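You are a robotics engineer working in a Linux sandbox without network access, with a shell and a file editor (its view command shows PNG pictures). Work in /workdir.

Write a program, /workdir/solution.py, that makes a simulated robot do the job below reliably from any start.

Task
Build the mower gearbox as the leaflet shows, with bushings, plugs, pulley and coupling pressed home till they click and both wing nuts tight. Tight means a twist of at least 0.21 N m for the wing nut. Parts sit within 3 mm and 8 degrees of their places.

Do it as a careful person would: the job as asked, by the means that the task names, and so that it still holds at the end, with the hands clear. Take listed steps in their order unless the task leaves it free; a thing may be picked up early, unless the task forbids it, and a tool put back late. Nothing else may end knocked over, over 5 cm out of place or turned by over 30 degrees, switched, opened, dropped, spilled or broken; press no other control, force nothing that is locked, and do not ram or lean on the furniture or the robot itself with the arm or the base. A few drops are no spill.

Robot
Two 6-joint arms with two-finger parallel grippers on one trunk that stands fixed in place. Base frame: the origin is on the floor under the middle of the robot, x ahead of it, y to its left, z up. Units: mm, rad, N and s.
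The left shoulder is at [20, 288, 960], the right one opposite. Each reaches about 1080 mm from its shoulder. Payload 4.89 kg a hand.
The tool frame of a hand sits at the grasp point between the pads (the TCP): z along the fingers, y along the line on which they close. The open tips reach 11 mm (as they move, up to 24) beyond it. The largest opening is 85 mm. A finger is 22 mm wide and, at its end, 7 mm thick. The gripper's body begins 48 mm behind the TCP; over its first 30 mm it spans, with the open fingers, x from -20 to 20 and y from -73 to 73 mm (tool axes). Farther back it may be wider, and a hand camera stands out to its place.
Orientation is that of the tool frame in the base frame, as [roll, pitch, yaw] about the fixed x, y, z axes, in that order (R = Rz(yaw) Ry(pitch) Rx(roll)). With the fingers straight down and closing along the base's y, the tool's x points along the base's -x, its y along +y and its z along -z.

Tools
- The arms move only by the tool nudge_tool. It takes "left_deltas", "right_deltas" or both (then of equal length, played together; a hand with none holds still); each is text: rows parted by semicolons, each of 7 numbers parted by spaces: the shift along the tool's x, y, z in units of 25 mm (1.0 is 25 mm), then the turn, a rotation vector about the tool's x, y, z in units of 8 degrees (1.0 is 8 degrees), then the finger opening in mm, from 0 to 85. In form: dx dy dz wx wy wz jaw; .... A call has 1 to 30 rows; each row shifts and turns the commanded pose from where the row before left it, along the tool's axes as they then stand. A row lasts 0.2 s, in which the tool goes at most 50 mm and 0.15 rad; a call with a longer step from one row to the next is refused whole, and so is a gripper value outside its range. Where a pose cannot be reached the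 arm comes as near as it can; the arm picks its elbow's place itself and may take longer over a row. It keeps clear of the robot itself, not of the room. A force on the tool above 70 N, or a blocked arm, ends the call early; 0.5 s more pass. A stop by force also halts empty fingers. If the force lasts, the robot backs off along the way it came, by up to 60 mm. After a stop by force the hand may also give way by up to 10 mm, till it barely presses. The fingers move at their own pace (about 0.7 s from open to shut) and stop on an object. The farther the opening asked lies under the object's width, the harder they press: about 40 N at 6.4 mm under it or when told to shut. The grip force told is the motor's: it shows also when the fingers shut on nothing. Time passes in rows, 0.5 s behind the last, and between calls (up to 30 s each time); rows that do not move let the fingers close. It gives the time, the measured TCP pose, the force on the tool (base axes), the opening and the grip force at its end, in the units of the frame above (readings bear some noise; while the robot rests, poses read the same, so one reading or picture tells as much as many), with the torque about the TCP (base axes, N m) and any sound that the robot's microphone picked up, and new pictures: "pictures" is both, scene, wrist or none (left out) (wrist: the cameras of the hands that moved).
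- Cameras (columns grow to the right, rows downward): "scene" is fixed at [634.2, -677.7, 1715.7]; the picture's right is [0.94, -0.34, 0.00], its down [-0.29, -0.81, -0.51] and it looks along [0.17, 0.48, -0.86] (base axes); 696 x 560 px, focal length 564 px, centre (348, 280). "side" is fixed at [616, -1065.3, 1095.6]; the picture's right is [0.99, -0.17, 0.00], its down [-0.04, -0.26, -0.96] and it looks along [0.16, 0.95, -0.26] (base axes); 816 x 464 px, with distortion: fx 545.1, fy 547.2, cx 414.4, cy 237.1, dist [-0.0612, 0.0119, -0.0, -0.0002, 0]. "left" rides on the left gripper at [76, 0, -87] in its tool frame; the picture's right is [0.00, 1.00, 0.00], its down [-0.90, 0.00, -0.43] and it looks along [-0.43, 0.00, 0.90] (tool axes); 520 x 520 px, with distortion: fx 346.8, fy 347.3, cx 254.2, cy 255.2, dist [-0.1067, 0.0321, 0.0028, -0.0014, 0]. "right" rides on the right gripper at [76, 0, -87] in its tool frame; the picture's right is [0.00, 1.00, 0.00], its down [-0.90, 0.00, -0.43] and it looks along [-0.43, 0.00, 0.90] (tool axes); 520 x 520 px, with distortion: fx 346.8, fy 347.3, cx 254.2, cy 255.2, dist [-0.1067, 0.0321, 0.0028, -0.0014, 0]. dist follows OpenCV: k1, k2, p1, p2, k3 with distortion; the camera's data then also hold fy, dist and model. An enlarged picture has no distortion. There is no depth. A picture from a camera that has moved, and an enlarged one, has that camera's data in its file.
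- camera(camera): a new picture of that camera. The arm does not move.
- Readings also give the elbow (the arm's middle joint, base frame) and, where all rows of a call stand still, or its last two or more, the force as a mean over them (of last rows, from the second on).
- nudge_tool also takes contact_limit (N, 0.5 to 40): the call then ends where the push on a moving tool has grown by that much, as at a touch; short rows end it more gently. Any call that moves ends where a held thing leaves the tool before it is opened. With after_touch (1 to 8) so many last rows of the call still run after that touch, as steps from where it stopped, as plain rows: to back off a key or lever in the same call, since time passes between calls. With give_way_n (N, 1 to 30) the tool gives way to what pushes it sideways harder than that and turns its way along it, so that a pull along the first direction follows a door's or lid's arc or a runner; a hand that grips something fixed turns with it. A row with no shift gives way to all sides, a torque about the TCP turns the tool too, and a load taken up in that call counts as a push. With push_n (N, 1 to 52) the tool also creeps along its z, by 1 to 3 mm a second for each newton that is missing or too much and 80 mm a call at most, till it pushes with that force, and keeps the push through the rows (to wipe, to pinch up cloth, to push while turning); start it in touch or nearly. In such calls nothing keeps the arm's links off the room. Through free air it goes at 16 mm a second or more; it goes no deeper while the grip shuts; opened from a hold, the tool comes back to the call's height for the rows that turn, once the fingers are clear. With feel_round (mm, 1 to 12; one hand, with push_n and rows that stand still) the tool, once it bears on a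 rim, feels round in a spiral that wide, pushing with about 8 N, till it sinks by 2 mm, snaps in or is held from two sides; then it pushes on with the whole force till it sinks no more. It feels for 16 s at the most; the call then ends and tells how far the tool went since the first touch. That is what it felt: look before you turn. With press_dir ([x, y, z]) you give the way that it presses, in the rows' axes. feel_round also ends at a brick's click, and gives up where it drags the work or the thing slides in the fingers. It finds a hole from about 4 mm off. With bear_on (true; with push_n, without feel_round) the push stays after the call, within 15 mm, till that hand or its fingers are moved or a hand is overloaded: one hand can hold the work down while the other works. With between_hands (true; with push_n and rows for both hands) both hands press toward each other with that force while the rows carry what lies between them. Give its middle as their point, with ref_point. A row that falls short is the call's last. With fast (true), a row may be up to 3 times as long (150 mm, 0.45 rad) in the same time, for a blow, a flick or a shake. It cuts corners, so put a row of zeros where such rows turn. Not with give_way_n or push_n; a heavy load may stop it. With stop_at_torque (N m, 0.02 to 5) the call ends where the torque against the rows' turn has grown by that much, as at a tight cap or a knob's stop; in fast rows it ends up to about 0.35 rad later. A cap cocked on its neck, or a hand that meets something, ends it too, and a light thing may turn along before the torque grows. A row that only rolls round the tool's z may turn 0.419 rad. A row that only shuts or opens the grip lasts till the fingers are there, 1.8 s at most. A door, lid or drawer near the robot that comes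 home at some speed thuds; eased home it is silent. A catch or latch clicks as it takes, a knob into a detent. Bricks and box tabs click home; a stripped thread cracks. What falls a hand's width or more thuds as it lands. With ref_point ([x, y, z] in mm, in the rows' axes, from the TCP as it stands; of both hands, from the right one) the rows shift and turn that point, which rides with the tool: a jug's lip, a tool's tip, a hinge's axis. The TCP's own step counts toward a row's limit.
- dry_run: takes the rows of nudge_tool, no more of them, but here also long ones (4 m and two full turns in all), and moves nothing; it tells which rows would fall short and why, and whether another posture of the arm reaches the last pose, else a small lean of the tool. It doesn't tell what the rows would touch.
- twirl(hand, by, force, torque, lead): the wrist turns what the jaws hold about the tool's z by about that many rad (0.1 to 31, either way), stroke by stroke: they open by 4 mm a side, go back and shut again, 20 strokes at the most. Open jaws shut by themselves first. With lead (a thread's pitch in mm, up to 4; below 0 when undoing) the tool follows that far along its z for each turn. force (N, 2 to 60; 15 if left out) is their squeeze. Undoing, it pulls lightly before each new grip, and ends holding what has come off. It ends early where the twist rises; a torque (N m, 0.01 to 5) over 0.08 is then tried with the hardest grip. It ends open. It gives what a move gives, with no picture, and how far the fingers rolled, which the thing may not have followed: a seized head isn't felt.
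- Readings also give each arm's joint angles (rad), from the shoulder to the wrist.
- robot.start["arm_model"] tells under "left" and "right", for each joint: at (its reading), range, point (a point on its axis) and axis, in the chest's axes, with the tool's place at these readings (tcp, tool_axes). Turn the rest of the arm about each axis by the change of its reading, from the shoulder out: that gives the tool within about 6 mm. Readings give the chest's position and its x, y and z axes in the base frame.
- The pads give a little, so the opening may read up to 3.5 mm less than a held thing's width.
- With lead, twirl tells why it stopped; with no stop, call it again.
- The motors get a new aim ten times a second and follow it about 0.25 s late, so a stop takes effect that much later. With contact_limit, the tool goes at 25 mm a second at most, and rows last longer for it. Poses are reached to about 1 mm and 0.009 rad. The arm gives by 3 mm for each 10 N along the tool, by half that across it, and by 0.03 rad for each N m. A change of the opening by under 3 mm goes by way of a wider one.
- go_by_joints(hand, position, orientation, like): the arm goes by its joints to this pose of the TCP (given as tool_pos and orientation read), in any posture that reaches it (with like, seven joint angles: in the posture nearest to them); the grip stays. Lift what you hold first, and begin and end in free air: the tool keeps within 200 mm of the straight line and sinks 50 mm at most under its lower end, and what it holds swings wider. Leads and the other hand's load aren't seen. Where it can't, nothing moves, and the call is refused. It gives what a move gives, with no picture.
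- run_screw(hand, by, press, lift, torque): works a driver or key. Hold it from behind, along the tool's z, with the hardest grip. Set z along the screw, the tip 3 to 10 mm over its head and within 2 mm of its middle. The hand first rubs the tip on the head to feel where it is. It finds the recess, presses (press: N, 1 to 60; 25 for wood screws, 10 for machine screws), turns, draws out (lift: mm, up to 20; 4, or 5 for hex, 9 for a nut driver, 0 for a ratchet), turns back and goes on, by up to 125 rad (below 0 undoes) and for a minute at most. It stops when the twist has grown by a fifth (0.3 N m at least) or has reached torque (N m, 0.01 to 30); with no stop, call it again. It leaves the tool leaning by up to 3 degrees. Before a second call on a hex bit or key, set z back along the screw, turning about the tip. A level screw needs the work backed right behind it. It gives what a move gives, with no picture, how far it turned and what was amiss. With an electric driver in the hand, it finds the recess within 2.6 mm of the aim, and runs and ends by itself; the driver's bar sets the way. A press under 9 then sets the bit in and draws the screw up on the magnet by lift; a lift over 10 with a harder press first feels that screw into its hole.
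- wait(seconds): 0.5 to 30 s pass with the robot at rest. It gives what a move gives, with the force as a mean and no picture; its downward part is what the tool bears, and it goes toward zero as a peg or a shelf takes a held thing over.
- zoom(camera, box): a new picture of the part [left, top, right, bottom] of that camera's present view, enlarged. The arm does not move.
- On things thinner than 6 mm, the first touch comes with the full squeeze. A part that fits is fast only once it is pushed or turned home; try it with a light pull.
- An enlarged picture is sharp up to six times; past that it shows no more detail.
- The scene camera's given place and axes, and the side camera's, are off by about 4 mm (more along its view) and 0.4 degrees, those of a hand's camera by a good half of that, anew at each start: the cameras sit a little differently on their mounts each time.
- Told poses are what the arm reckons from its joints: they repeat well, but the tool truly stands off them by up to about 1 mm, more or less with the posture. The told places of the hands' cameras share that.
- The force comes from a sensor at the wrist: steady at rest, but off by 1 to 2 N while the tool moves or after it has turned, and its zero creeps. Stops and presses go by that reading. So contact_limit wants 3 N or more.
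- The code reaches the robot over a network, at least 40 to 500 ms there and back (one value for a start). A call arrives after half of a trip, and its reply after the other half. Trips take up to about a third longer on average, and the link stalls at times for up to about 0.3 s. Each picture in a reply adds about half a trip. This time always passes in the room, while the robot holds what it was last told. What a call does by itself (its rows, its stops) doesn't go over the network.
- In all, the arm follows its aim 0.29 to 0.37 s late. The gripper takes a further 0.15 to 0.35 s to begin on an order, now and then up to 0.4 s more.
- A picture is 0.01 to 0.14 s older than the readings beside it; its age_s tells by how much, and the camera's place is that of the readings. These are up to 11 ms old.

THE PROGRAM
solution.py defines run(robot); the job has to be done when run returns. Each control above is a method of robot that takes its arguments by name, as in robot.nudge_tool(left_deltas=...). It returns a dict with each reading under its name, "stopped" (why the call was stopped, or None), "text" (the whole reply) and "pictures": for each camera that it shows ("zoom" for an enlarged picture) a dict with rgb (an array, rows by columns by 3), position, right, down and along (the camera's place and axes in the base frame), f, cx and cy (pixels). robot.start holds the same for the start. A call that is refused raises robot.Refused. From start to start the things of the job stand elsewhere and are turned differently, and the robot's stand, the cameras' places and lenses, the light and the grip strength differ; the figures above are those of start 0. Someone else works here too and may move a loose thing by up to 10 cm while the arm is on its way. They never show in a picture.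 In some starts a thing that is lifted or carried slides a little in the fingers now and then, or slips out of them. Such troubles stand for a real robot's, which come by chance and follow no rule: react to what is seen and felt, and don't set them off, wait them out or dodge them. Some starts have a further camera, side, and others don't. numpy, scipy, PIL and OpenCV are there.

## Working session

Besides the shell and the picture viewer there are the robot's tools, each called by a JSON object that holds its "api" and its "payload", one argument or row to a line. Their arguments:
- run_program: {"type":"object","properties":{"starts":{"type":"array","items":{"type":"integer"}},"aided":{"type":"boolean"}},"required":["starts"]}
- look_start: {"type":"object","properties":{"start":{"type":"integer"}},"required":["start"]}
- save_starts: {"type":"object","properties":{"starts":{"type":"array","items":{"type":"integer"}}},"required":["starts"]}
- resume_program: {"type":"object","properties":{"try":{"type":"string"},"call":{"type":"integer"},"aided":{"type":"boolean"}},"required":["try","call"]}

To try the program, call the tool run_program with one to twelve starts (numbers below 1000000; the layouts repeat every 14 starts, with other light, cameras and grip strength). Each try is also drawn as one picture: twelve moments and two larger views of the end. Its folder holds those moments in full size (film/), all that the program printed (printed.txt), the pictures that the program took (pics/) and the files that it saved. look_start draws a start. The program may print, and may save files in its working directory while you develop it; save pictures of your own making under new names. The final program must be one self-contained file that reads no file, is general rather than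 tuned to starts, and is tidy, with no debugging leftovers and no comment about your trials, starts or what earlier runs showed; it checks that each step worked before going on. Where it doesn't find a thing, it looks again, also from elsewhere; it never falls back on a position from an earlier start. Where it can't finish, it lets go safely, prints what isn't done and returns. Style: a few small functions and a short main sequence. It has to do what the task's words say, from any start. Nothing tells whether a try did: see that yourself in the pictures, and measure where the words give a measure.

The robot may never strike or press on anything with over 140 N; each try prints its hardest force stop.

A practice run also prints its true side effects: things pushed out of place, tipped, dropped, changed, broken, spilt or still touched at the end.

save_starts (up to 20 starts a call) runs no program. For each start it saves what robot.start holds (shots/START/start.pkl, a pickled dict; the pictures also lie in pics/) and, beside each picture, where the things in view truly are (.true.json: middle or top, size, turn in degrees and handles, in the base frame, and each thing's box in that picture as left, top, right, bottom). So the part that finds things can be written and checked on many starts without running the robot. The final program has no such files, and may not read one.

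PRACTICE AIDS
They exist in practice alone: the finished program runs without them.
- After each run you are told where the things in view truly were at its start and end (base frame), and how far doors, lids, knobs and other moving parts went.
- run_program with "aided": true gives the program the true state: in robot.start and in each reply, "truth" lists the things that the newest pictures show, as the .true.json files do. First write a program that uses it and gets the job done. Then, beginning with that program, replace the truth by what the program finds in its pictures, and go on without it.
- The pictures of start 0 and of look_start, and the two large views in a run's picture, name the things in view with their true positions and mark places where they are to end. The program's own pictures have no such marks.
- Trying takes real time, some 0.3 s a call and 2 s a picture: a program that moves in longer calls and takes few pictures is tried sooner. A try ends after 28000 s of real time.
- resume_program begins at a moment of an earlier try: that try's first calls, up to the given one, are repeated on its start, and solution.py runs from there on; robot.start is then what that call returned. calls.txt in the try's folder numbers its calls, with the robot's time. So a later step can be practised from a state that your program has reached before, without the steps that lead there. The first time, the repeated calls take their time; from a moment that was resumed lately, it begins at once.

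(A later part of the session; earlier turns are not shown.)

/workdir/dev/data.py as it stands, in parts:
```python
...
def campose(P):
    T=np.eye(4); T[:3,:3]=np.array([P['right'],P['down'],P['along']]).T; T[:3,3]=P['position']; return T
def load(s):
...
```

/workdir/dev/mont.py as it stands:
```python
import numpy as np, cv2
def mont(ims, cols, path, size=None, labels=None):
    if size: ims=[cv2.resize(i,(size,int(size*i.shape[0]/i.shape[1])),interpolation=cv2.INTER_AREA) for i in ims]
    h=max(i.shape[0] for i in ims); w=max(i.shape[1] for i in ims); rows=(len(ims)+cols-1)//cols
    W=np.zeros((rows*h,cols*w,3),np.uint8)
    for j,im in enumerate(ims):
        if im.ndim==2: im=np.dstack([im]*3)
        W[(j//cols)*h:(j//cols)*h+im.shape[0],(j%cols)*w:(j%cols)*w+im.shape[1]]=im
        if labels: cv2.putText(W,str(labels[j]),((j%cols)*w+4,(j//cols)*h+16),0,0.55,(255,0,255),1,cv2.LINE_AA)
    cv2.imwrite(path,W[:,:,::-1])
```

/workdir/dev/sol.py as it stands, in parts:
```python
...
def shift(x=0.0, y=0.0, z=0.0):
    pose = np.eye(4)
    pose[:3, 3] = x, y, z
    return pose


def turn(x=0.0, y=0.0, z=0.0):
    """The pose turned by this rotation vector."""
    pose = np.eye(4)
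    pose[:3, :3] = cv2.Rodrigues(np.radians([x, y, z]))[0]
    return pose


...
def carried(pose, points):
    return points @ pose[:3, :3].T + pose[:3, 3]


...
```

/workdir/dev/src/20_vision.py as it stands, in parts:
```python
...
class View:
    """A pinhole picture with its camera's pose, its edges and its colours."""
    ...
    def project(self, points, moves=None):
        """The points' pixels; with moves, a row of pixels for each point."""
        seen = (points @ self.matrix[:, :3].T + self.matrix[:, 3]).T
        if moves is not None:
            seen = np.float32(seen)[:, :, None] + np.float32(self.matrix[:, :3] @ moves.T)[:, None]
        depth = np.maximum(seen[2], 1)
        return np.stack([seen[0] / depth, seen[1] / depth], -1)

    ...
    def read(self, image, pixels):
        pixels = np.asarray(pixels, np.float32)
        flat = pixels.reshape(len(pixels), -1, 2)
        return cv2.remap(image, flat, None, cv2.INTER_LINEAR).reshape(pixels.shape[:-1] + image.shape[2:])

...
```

View /workdir/pics/m.png

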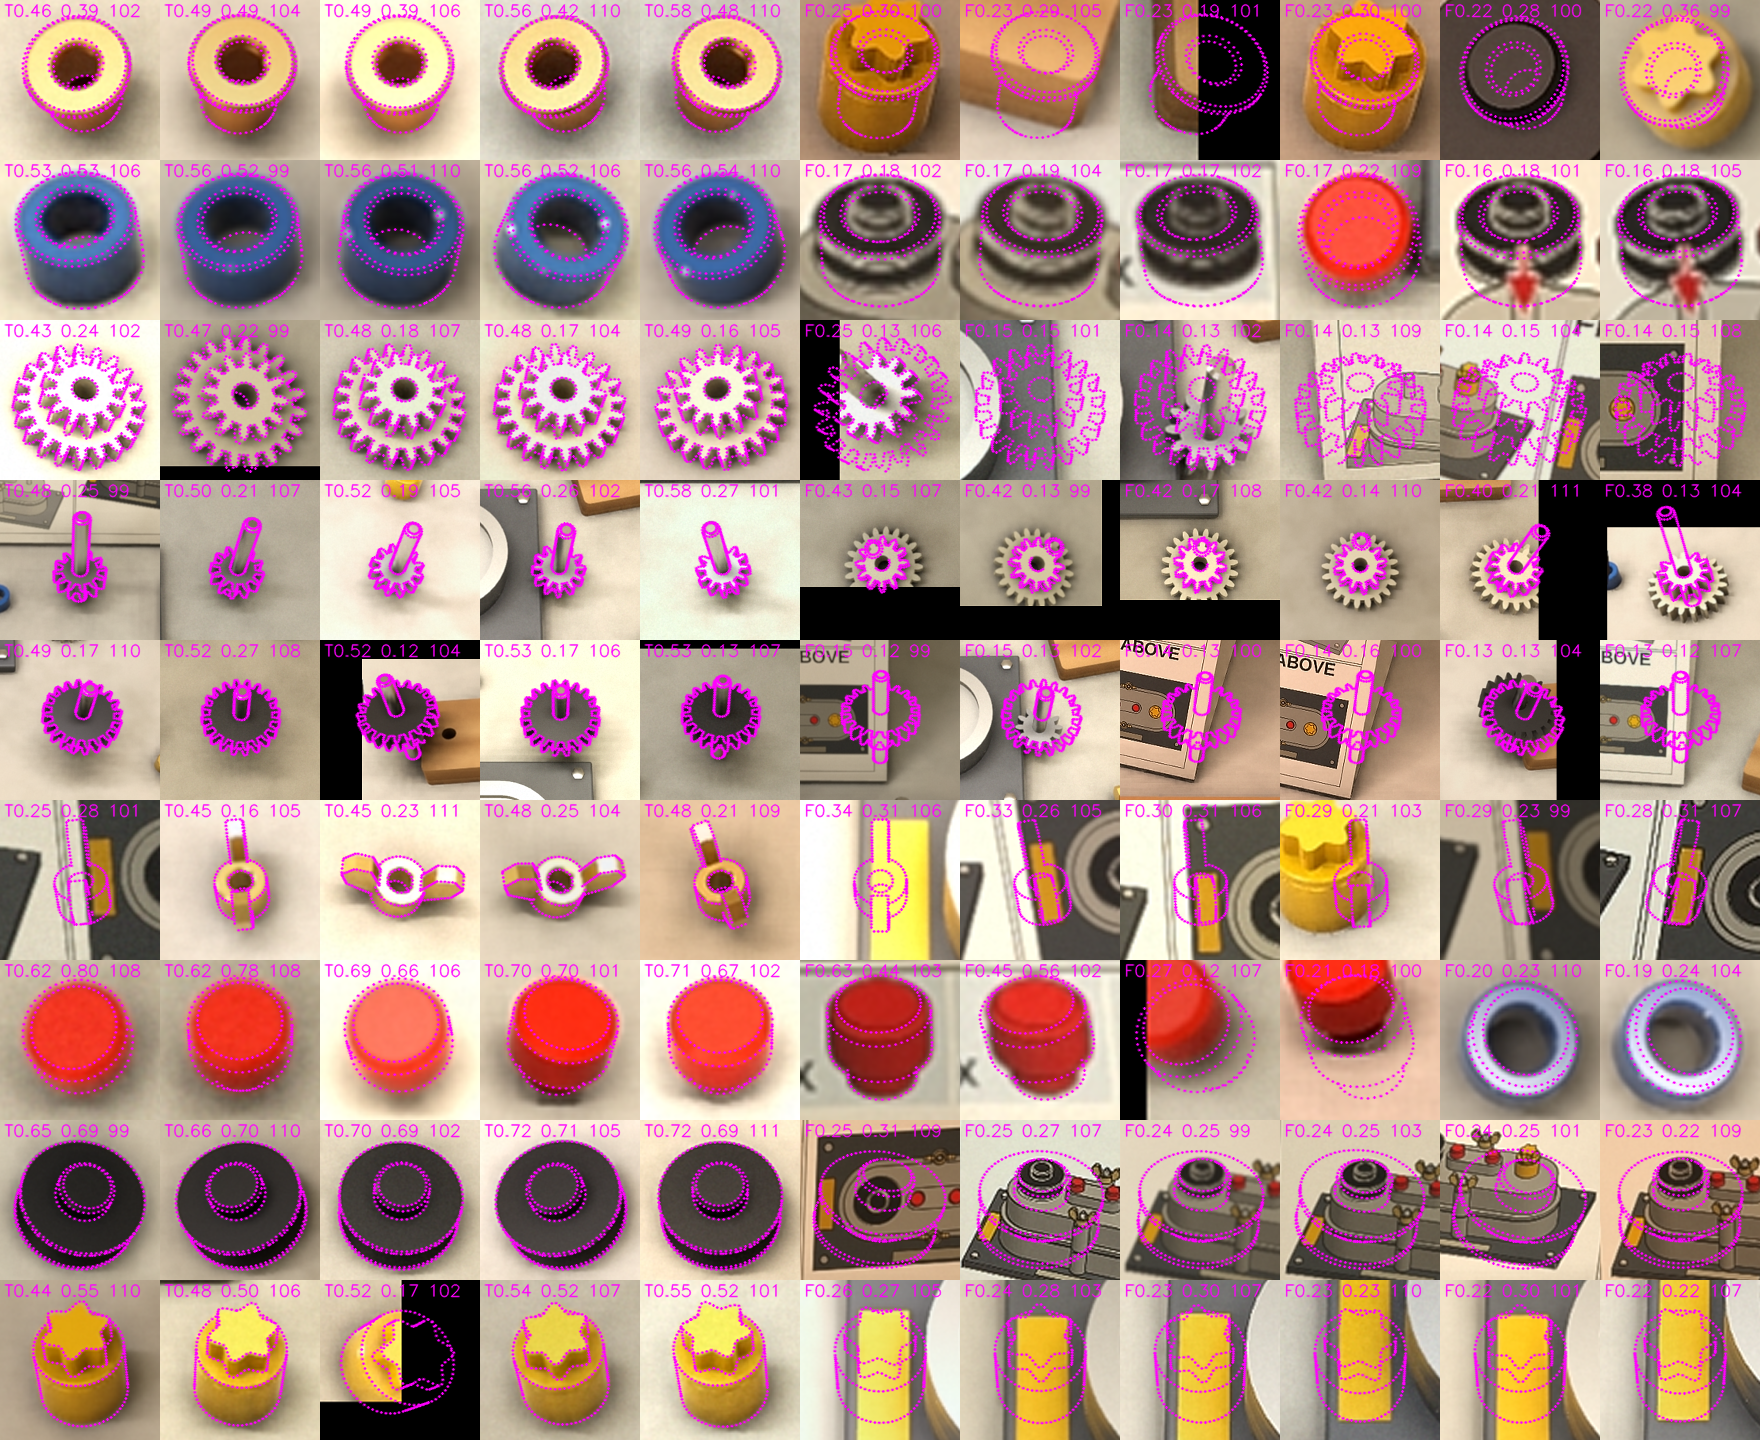

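```bash
cd /workdir/dev; cat > t5.py <<'E'
from data import *
from scipy.optimize import least_squares
st=pickle.load(open('../shots/0/start.pkl','rb')); P=st['pictures']['scene']; v=View(P,campose(P))
U=np.array([(459,44),(598,193),(492,308),(362,150)],float)
def board(x):
    return shift(x[0],x[1],740)@turn(z=x[2])@turn(y=-x[3])
def corners(x): return carried(board(x),np.array([[x[5],x[4]/2,0],[x[5],-x[4]/2,0],[0,-x[4]/2,0],[0,x[4]/2,0]]))
r=least_squares(lambda x:(v.project(corners(x))-U).ravel(),[1030,-70,0,55,400,300]); print(r.x,r.fun)
x=r.x
def flat(v,T,res=.6):
    a,b=np.meshgrid(np.arange(230,-230,-res),np.arange(360,-40,-res)); p=carried(T,np.dstack([b,a,0*a]).reshape(-1,3))
    u=v.project(p).reshape(*a.shape,2).astype(np.float32); im=cv2.remap(v.rgb,u,None,cv2.INTER_CUBIC)
    for k in range(-200,201,50): cv2.line(im,(int((230-k)/res),0),(int((230-k)/res),12),(255,0,255))
    for k in range(0,351,50): cv2.line(im,(0,int((360-k)/res)),(12,int((360-k)/res)),(255,0,255))
    return im
D=pickle.load(open('../runs/005_start0/survey.pkl','rb'))
ims=[flat(v,board(x))]
P=D['cover_top']; ims.append(flat(View(P,campose(P)),board(x)))
mont(ims,2,'../pics/m.png')
E
python3 t5.py
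```

```text
[1026.34  -52.95    9.6    46.77  458.11  291.05] [-6.34  0.74  7.11  2.24 -6.45 -4.52  5.12  1.52]
```

View /workdir/pics/m.png

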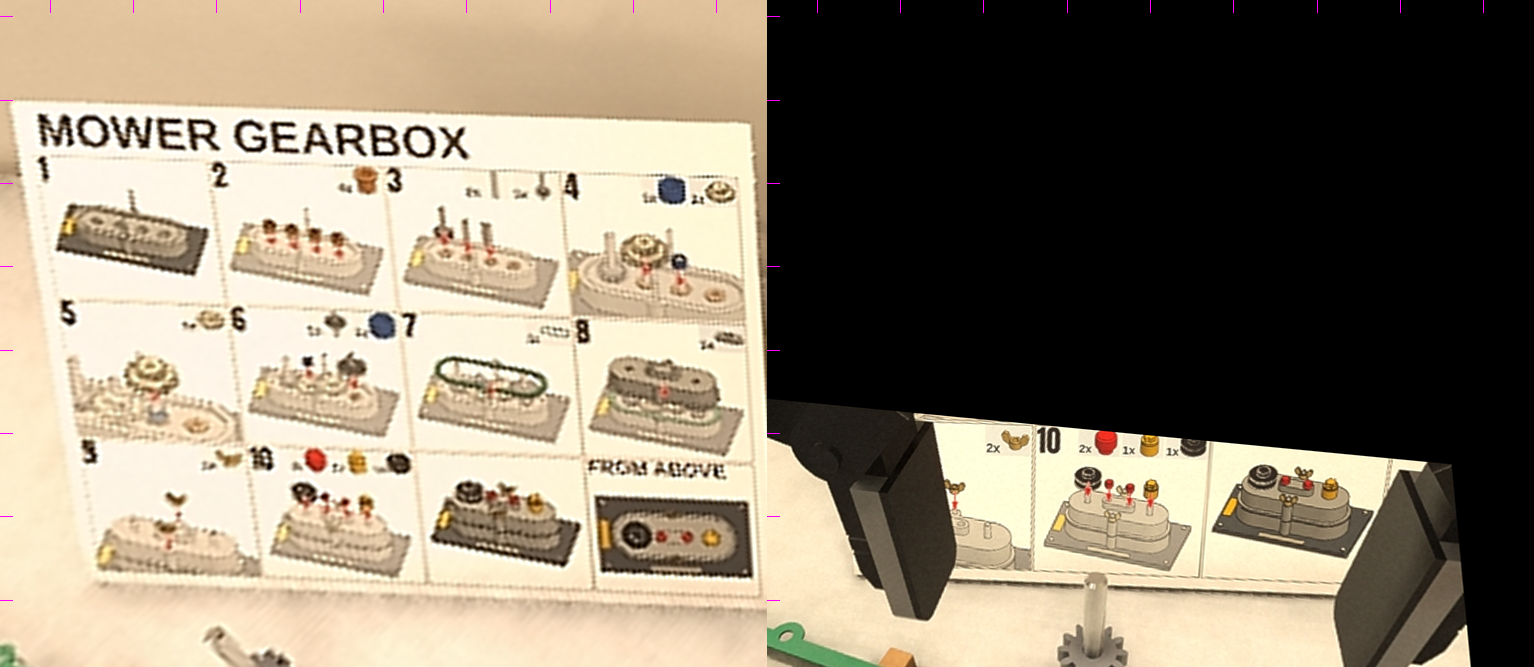

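```bash
cd /workdir/dev; python3 - <<'E'
s=open('t5.py').read()
s=s.replace("x=r.x\n","""x=r.x
U=v.project(carried(board(x),np.array([[360-b*.6,230-a*.6,0] for a,b in ((12,100),(750,123),(763,597),(90,585))])))
r=least_squares(lambda x:(v.project(corners(x))-U).ravel(),x); print(r.x,r.fun); x=r.x
""")
open('t5.py','w').write(s)
E
python3 t5.py
```

```text
[1026.34  -52.95    9.6    46.77  458.11  291.05] [-6.34  0.74  7.11  2.24 -6.45 -4.52  5.12  1.52]
[1036.18  -75.      7.75   58.73  417.62  300.09] [ 0.21  1.44 -0.62 -1.94  0.36  2.43  0.21 -1.8 ]
```

View /workdir/pics/m.png

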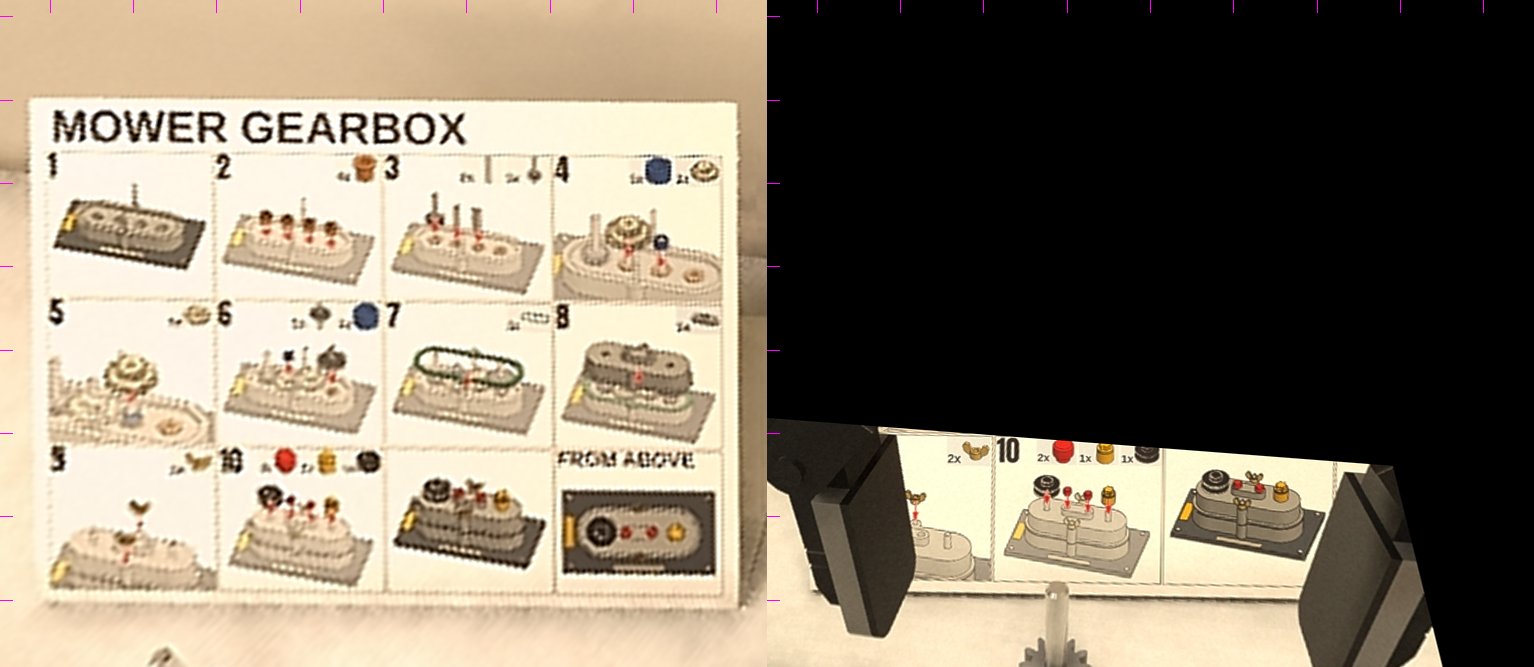

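```bash
cd /workdir; ls; ls dev dev/src; wc -l dev/src/*; cat dev/build.sh
```

```text
__pycache__
dev
pics
runs
shots
solution.py
start0
dev:
C.pkl
M0.pkl
__pycache__
build.sh
d1.py
data.py
e1.py
e10.py
e11.py
e12.py
e13.py
e14.py
e15.py
e16.py
e17.py
e2.py
e3.py
e4.py
e5.py
e6.py
e7.py
e8.py
e9.py
lib0.py
meas.py
mont.py
prof.py
show.py
sol.py
src
t1.py
t2.py
t3.py
t4.py
t5.py

dev/src:
00_head.py
10_shapes.py
20_vision.py
   70 dev/src/00_head.py
  247 dev/src/10_shapes.py
  271 dev/src/20_vision.py
  588 total
#!/bin/sh
cd /workdir/dev; cat src/[0-9]*.py > sol.py; python3 -m py_compile sol.py
zoom replies have NO tool readings. ALWAYS smoke-test on 1 start before a 12-batch (each batch costs 13k+ tokens)
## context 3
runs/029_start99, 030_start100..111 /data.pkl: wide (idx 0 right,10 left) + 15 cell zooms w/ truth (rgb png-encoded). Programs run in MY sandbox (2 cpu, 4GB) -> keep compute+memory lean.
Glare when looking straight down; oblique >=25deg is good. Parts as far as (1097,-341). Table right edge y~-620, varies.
```

```bash
cd /workdir/dev; cat src/00_head.py src/10_shapes.py
```

```text
"""Builds the mower gearbox as its leaflet shows.

Every thing on the bench has a solid model. The hand cameras find and measure the things by
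matching the models' edges and colours. A planner picks a grip that reaches both the part and
its seat; parts that lie too far off or have toppled are set down nearer, or upright, first.
Lengths are in mm, angles in degrees, and poses are 4 x 4 matrices in the base frame.
"""
import itertools
from collections import namedtuple

import cv2
import numpy as np
from numpy.linalg import inv, norm
from scipy.spatial import cKDTree
from scipy.spatial.transform import Rotation

cv2.setNumThreads(1)

TABLE = 740.0
UP = np.array([0.0, 0.0, 1.0])


class Trouble(Exception):
    """A step cannot be finished."""


# ---------------------------------------------------------------- poses

def shift(x=0.0, y=0.0, z=0.0):
    pose = np.eye(4)
    pose[:3, 3] = x, y, z
    return pose


def turn(x=0.0, y=0.0, z=0.0):
    """The pose turned by this rotation vector."""
    pose = np.eye(4)
    pose[:3, :3] = cv2.Rodrigues(np.radians([x, y, z]))[0]
    return pose


def turn_between(a, b):
    """The rotation vector that takes pose a's axes to pose b's."""
    return Rotation.from_matrix(b[:3, :3] @ a[:3, :3].T).as_rotvec(degrees=True)


def nudged(pose, move=(0, 0, 0), spin=(0, 0, 0)):
    """The pose moved, and turned about its own origin, along the base's axes."""
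    return shift(*(pose[:3, 3] + move)) @ turn(*spin) @ shift(*-pose[:3, 3]) @ pose


def carried(pose, points):
    return points @ pose[:3, :3].T + pose[:3, 3]


def heading(vector):
    return np.degrees(np.arctan2(vector[1], vector[0]))


def tilt(pose):
    return np.degrees(np.arccos(np.clip(pose[2, 2], -1, 1)))


def wrapped(angle, period=360.0):
    return (angle + period / 2) % period - period / 2


def unit(vectors):
    return vectors / np.maximum(norm(vectors, axis=-1, keepdims=True), 1e-9)


# ---------------------------------------------------------------- shapes

def ring(radius, stretch=0.0):
    """A circle, or two half circles whose middles lie at +-stretch along x."""
    a = np.radians(np.arange(3.75, 360, 7.5))
    return np.c_[radius * np.cos(a) + stretch * np.sign(np.cos(a)), radius * np.sin(a)]


def box(x, y):
    return np.array([[x, y], [-x, y], [-x, -y], [x, -y]], float)


def cog(teeth, flank, phase=0.0):
    """A wheel with a tooth at the phase; the flank lists (radius, half width) from the root out."""
    tooth = [(r, -w, 0) for r, w in flank] + [(r, w, 0) for r, w in flank[::-1]]
    return np.vstack([carried(turn(z=phase + 360 * k / teeth), np.array(tooth, float))[:, :2]
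                      for k in range(teeth)])


def along(outline, spacing):
    """Evenly spaced points on a closed outline, and its direction at each."""
    closed = np.vstack([outline, outline[:1]])
    sides = np.diff(closed, axis=0)
    run = np.r_[0, np.cumsum(norm(sides, axis=1))]
    count = max(16, int(run[-1] / spacing))
    at = (np.arange(count) + 0.37) * run[-1] / count
    side = np.searchsorted(run, at) - 1
    return closed[side] + unit(sides)[side] * (at - run[side])[:, None], unit(sides)[side]


class Solid:
    """A prism or frustum over a star-shaped outline; without paint it is a cavity."""

    def __init__(self, paint, outline, low, high, taper=1.0, at=np.eye(4)):
        self.paint, self.outline, self.low, self.high = paint, outline, low, high
        self.taper, self.at, self.back = taper, at, inv(at)
        rim = along(outline, np.abs(outline).max() / 200)[0]
        self.radii = np.interp(np.linspace(-np.pi, np.pi, 1441), np.arctan2(rim[:, 1], rim[:, 0]),
                               norm(rim, axis=1), period=2 * np.pi)
        self.extent = self.radii.max() * max(taper, 1) + 0.2
        self.foot = self.level(outline, low)
        self.rise = self.level(outline, high) - self.foot
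        self.normals = np.cross(np.roll(self.foot, -1, 0) - self.foot, self.rise)

    def level(self, flat, z):
        """Points of the outline's plane as they lie at height z."""
        return carried(self.at, np.c_[flat * self.scale(z), np.full(len(flat), z)])

    def scale(self, z):
        return 1 + (self.taper - 1) * (z - self.low) / (self.high - self.low)

    def holds(self, points):
        """The indices of the points that lie inside."""
        z = points @ self.back[2, :3] + self.back[2, 3]
        near = np.flatnonzero((z > self.low) & (z <= self.high))
        x, y, z = carried(self.back, points[near]).T
        r = np.hypot(x, y)
        keep = r < self.extent
        rim = self.radii[((np.arctan2(y[keep], x[keep]) + np.pi) * (720 / np.pi) + 0.5).astype(int)]
        return near[keep][r[keep] < rim * self.scale(z[keep]) + (-0.06 if self.paint else 0.06)]


def lathe(paint, *profile, at=np.eye(4)):
    """The solids of a turned piece with this rising profile of (radius, height)."""
    return [Solid(paint, ring(r0), z0, z1, r1 / r0, at)
            for (r0, z0), (r1, z1) in zip(profile, profile[1:]) if z1 > z0]


class Shape:
    """Solids laid together in order, with points on their edges and their skin."""

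    def __init__(self, solids, spacing, symmetry=0):
        self.solids, self.spacing, self.symmetry = solids, spacing, symmetry
        self.edges, self.tangents = self.find_edges()
        self.skin, self.paints = self.find_skin()
        self.hull = np.vstack([self.edges, self.skin])
        self.bounds = np.stack([self.hull.min(0), self.hull.max(0)])
        self.height = self.bounds[1, 2]
        self.radius = norm(self.hull[:, :2], axis=1).max()

    def filled(self, points):
        flat = points.reshape(-1, 3)
        inside = np.zeros(len(flat), bool)
        for solid in self.solids:
            inside[solid.holds(flat)] = solid.paint is not None
        return inside.reshape(points.shape[:-1])

    def creased(self, points, tangents):
        """Which points lie on an edge of the whole shape, not buried and not on a flat."""
        across = unit(np.cross(tangents, [0.267, 0.535, 0.802]))
        a = np.radians(np.arange(0, 360, 15))[:, None, None]
        count = self.filled(points + 0.45 * (np.cos(a) * across + np.sin(a) * np.cross(tangents, across))).sum(0)
        return (count > 1) & (count < 23) & (np.abs(count - 11.5) > 1.5)

    def find_edges(self):
        points, tangents = [], []
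        levels = {z for solid in self.solids for z in (solid.low, solid.high)}
        for solid in self.solids:
            flat, way = along(solid.outline, self.spacing)
            for z in sorted(z for z in levels if solid.low <= z <= solid.high):
                points.append(solid.level(flat, z))
                tangents.append(way @ solid.at[:3, :2].T)
        points, tangents = np.vstack(points), np.vstack(tangents)
        keep = np.flatnonzero(self.creased(points, tangents))
        keep = np.delete(keep, cKDTree(points[keep]).query_pairs(0.3 * self.spacing, output_type="ndarray")[:, 1])
        return points[keep], tangents[keep]

    def find_skin(self):
        points, paints = [], []
        step = 2 * self.spacing
        for solid in (s for s in self.solids if s.paint):
            rings = max(1, int(solid.radii.min() / step))
            found = [solid.level(along(solid.outline * (k + 0.6) / rings, step)[0], z)
                     for k in range(rings) for z in (solid.low, solid.high)]
            rings = max(1, int((solid.high - solid.low) / step))
            found += [solid.level(along(solid.outline, step)[0], solid.low + (solid.high - solid.low) * (k + 0.5) / rings)
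                      for k in range(rings)]
            points += found
            paints += [solid.paint] * sum(map(len, found))
        points = np.vstack(points)
        count = self.filled(points + 0.3 * np.vstack([np.eye(3), -np.eye(3)])[:, None]).sum(0)
        keep = (count > 0) & (count < 6)
        return points[keep], np.array(paints)[keep]

    def contours(self, eye):
        """Points and directions of the lines where the sides turn away from the eye."""
        points, tangents = [np.zeros((0, 3))], [np.zeros((0, 3))]
        for solid in self.solids:
            count = int((solid.high - solid.low) / self.spacing)
            if count and solid.paint:
                facing = (solid.normals * (eye - solid.foot)).sum(1) > 0
                turns = facing != np.roll(facing, 1)
                parts = (np.arange(count)[:, None, None] + 0.5) / count
                points.append((solid.foot[turns] + parts * solid.rise[turns]).reshape(-1, 3))
                tangents.append(np.tile(unit(solid.rise[turns]), (count, 1)))
        return np.vstack(points), np.vstack(tangents)

    def hides(self, points, eye):
        """Which points the shape covers as seen from the eye."""
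        ways = unit(eye - points)
        crossings = (self.bounds[:, None] - points) / (ways + 1e-9)
        enter, leave = np.maximum(crossings.min(0).max(1), 0), crossings.max(0).min(1)
        hidden = np.zeros(len(points), bool)
        for steps in (np.array([0.6, 1.1, 1.8, 3.0]), np.arange(4.5, 120, 2.0)):
            depth = enter + steps[:, None]
            step, ray = np.nonzero((depth < leave) & ~hidden)
            hidden[ray[self.filled(points[ray] + depth[step, ray, None] * ways[ray])]] = True
        return hidden


PITCH, STUD = 40.5, 40.2
SMALL_FLANK = ((11.9, 1.5), (14.4, 1.75), (15.8, 1.4), (17.4, 0.65))
BIG_FLANK = ((21.9, 1.6), (24.4, 1.8), (25.8, 1.45), (27.35, 0.8))
WING = np.array([(6.5, 2), (14, 7.5), (16, 14), (13, 19), (8.5, 18), (5.5, 9.5)]) - (10.5, 11)
HOLES = [shift(PITCH * (k - 1.5)) for k in range(4)]
STUDS = [shift(0, STUD * side) for side in (-1, 1)]
RACK_HOLES = [shift(x) for x in (-91, -15.5, 46, 90)]


def rod(length):
    return lathe("steel", (3.5, 0), (5, 1.5), (5, length - 1.5), (3.5, length))


def bore(radius, low, high, at=np.eye(4)):
    return [Solid(None, ring(radius), low, high, at=at)]


def at_each(places, make):
    return [solid for place in places for solid in make(place)]


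def make_shapes():
    small, big, long = cog(12, SMALL_FLANK), cog(20, BIG_FLANK, 9), 1.5 * PITCH
    corners = [shift(x, y) for x, y in box(115, 58)]
    return {
        "bushing": Shape(lathe("copper", (8.2, 0), (8.9, 0.7), (8.9, 18), (11.2, 18), (12, 18.8), (12, 20.2), (11.2, 21))
                         + lathe(None, (5.15, -1), (5.15, 20), (6.1, 21.01)), 1.2),
        "plug": Shape(lathe("red", (5.4, 0), (5.4, 6), (8, 6), (8, 13.1), (6.5, 14.6)), 1.0),
        "spacer": Shape(lathe("blue", (8.4, 0), (8.95, 0.6), (8.95, 10.4), (8.4, 11))
                        + lathe(None, (5.3, -1), (5.3, 10.4), (5.9, 11.01)), 1.0),
        "pulley": Shape(lathe("black", (25, 0), (25, 2.5), (17, 7), (17, 11), (25, 15.5), (25, 18),
                              (11, 18), (11, 25.5), (9.5, 27)) + bore(5.1, -1, 20), 2.0),
        "coupling": Shape(lathe("yellow", (13, 0), (13, 22)) + bore(5.1, -1, 20)
                          + [Solid("yellow", cog(6, ((6.4, 3.2), (9.0, 1.5), (10.0, 0.5))), 22, 31)], 1.3, 60),
        "nut": Shape(lathe("brass", (7, 0), (7, 9)) + bore(3.3, -1, 10)
                     + [Solid("brass", WING, -2.2, 2.2, at=turn(z=z) @ shift(10.5, 0, 11) @ turn(x=90))
                        for z in (0, 180)], 1.0, 180),
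        "pin": Shape(rod(66), 1.5),
        "gear": Shape([Solid("cream", big, 0, 10), Solid("cream", small, 10, 21)] + bore(5.3, -1, 22), 1.7, 90),
        "pinion": Shape(rod(83) + [Solid("grey", small, 21, 31)], 1.7, 30),
        "output": Shape(rod(83) + lathe("steel", (9, 21), (9, 42)) + [Solid("black", big, 42, 52)], 1.7, 18),
        "gasket": Shape([Solid("green", ring(41.2, long), 0, 1.5), Solid(None, ring(31.5, long), -1, 2)]
                        + at_each(STUDS, lambda at: lathe("green", (9, 0), (9, 1.5), at=at) + bore(3.5, -1, 2, at)),
                        2.5, 180),
        "cover": Shape([Solid("grey", ring(41.2, long), 0, 3), Solid("grey", ring(35.1, long), 3, 34),
                        Solid("grey", ring(11, PITCH / 2), 34, 48)]
                       + at_each(STUDS, lambda at: lathe("grey", (9, 0), (9, 34), at=at) + bore(3.3, -1, 35, at))
                       + at_each(HOLES, lambda at: bore(5.4, -1, 49, at)), 3.0, 180),
        "base": Shape([Solid("slate", box(125, 68), 0, 8), Solid("grey", ring(41.2, long), 8, 40),
                       Solid(None, ring(31.5, long), 34, 41), Solid("yellow", box(7.5, 26), 8, 8.4, at=shift(-114))]
                      + at_each(STUDS, lambda at: lathe("grey", (9, 8), (9, 40), (3, 40), (3, 91), at=at))
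                      + at_each(HOLES, lambda at: bore(9.1, 16, 35, at))
                      + at_each(corners, lambda at: lathe("steel", (5, 8), (5, 11), at=at)), 3.0, 360),
        "rack": Shape([Solid("wood", box(110.5, 32), 0, 18)]
                      + at_each(RACK_HOLES, lambda at: bore(5.3, 6, 19, at)), 3.0, 360),
        "stand": Shape([Solid("wood", box(55, 8.5), 0, 10)]
                       + [Solid("wood", box(7, 53.5), 0, 14, at=shift(x)) for x in (-61.5, 61.5)], 3.0, 180),
    }


SHAPES = make_shapes()


class Thing:
    """Something on the bench: its kind, its pose and how well it matched the picture."""

    def __init__(self, kind, pose, score=1.0):
        self.kind, self.pose, self.score = kind, pose, score
        self.shape = SHAPES[kind]

    @property
    def middle(self):
        return carried(self.pose, UP * self.shape.height / 2)

    @property
    def period(self):
        """The turn about the vertical after which it looks the same."""
        return self.shape.symmetry if abs(self.pose[2, 2]) > 0.995 else 360

    @property
    def span(self):
        """How far it reaches from the vertical through its middle."""
        return norm((self.points() - self.middle)[:, :2], axis=1).max()

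    def points(self):
        return carried(self.pose, self.shape.hull)

    def moved(self, move=(0, 0, 0), spin=(0, 0, 0), score=None):
        """The thing moved, and turned about its middle."""
        pose = shift(*(self.middle + move)) @ turn(*spin) @ shift(*-self.middle) @ self.pose
        return Thing(self.kind, pose, self.score if score is None else score)

    def hides(self, points, eye):
        back = inv(self.pose)
        return self.shape.hides(carried(back, points), carried(back, eye))
```

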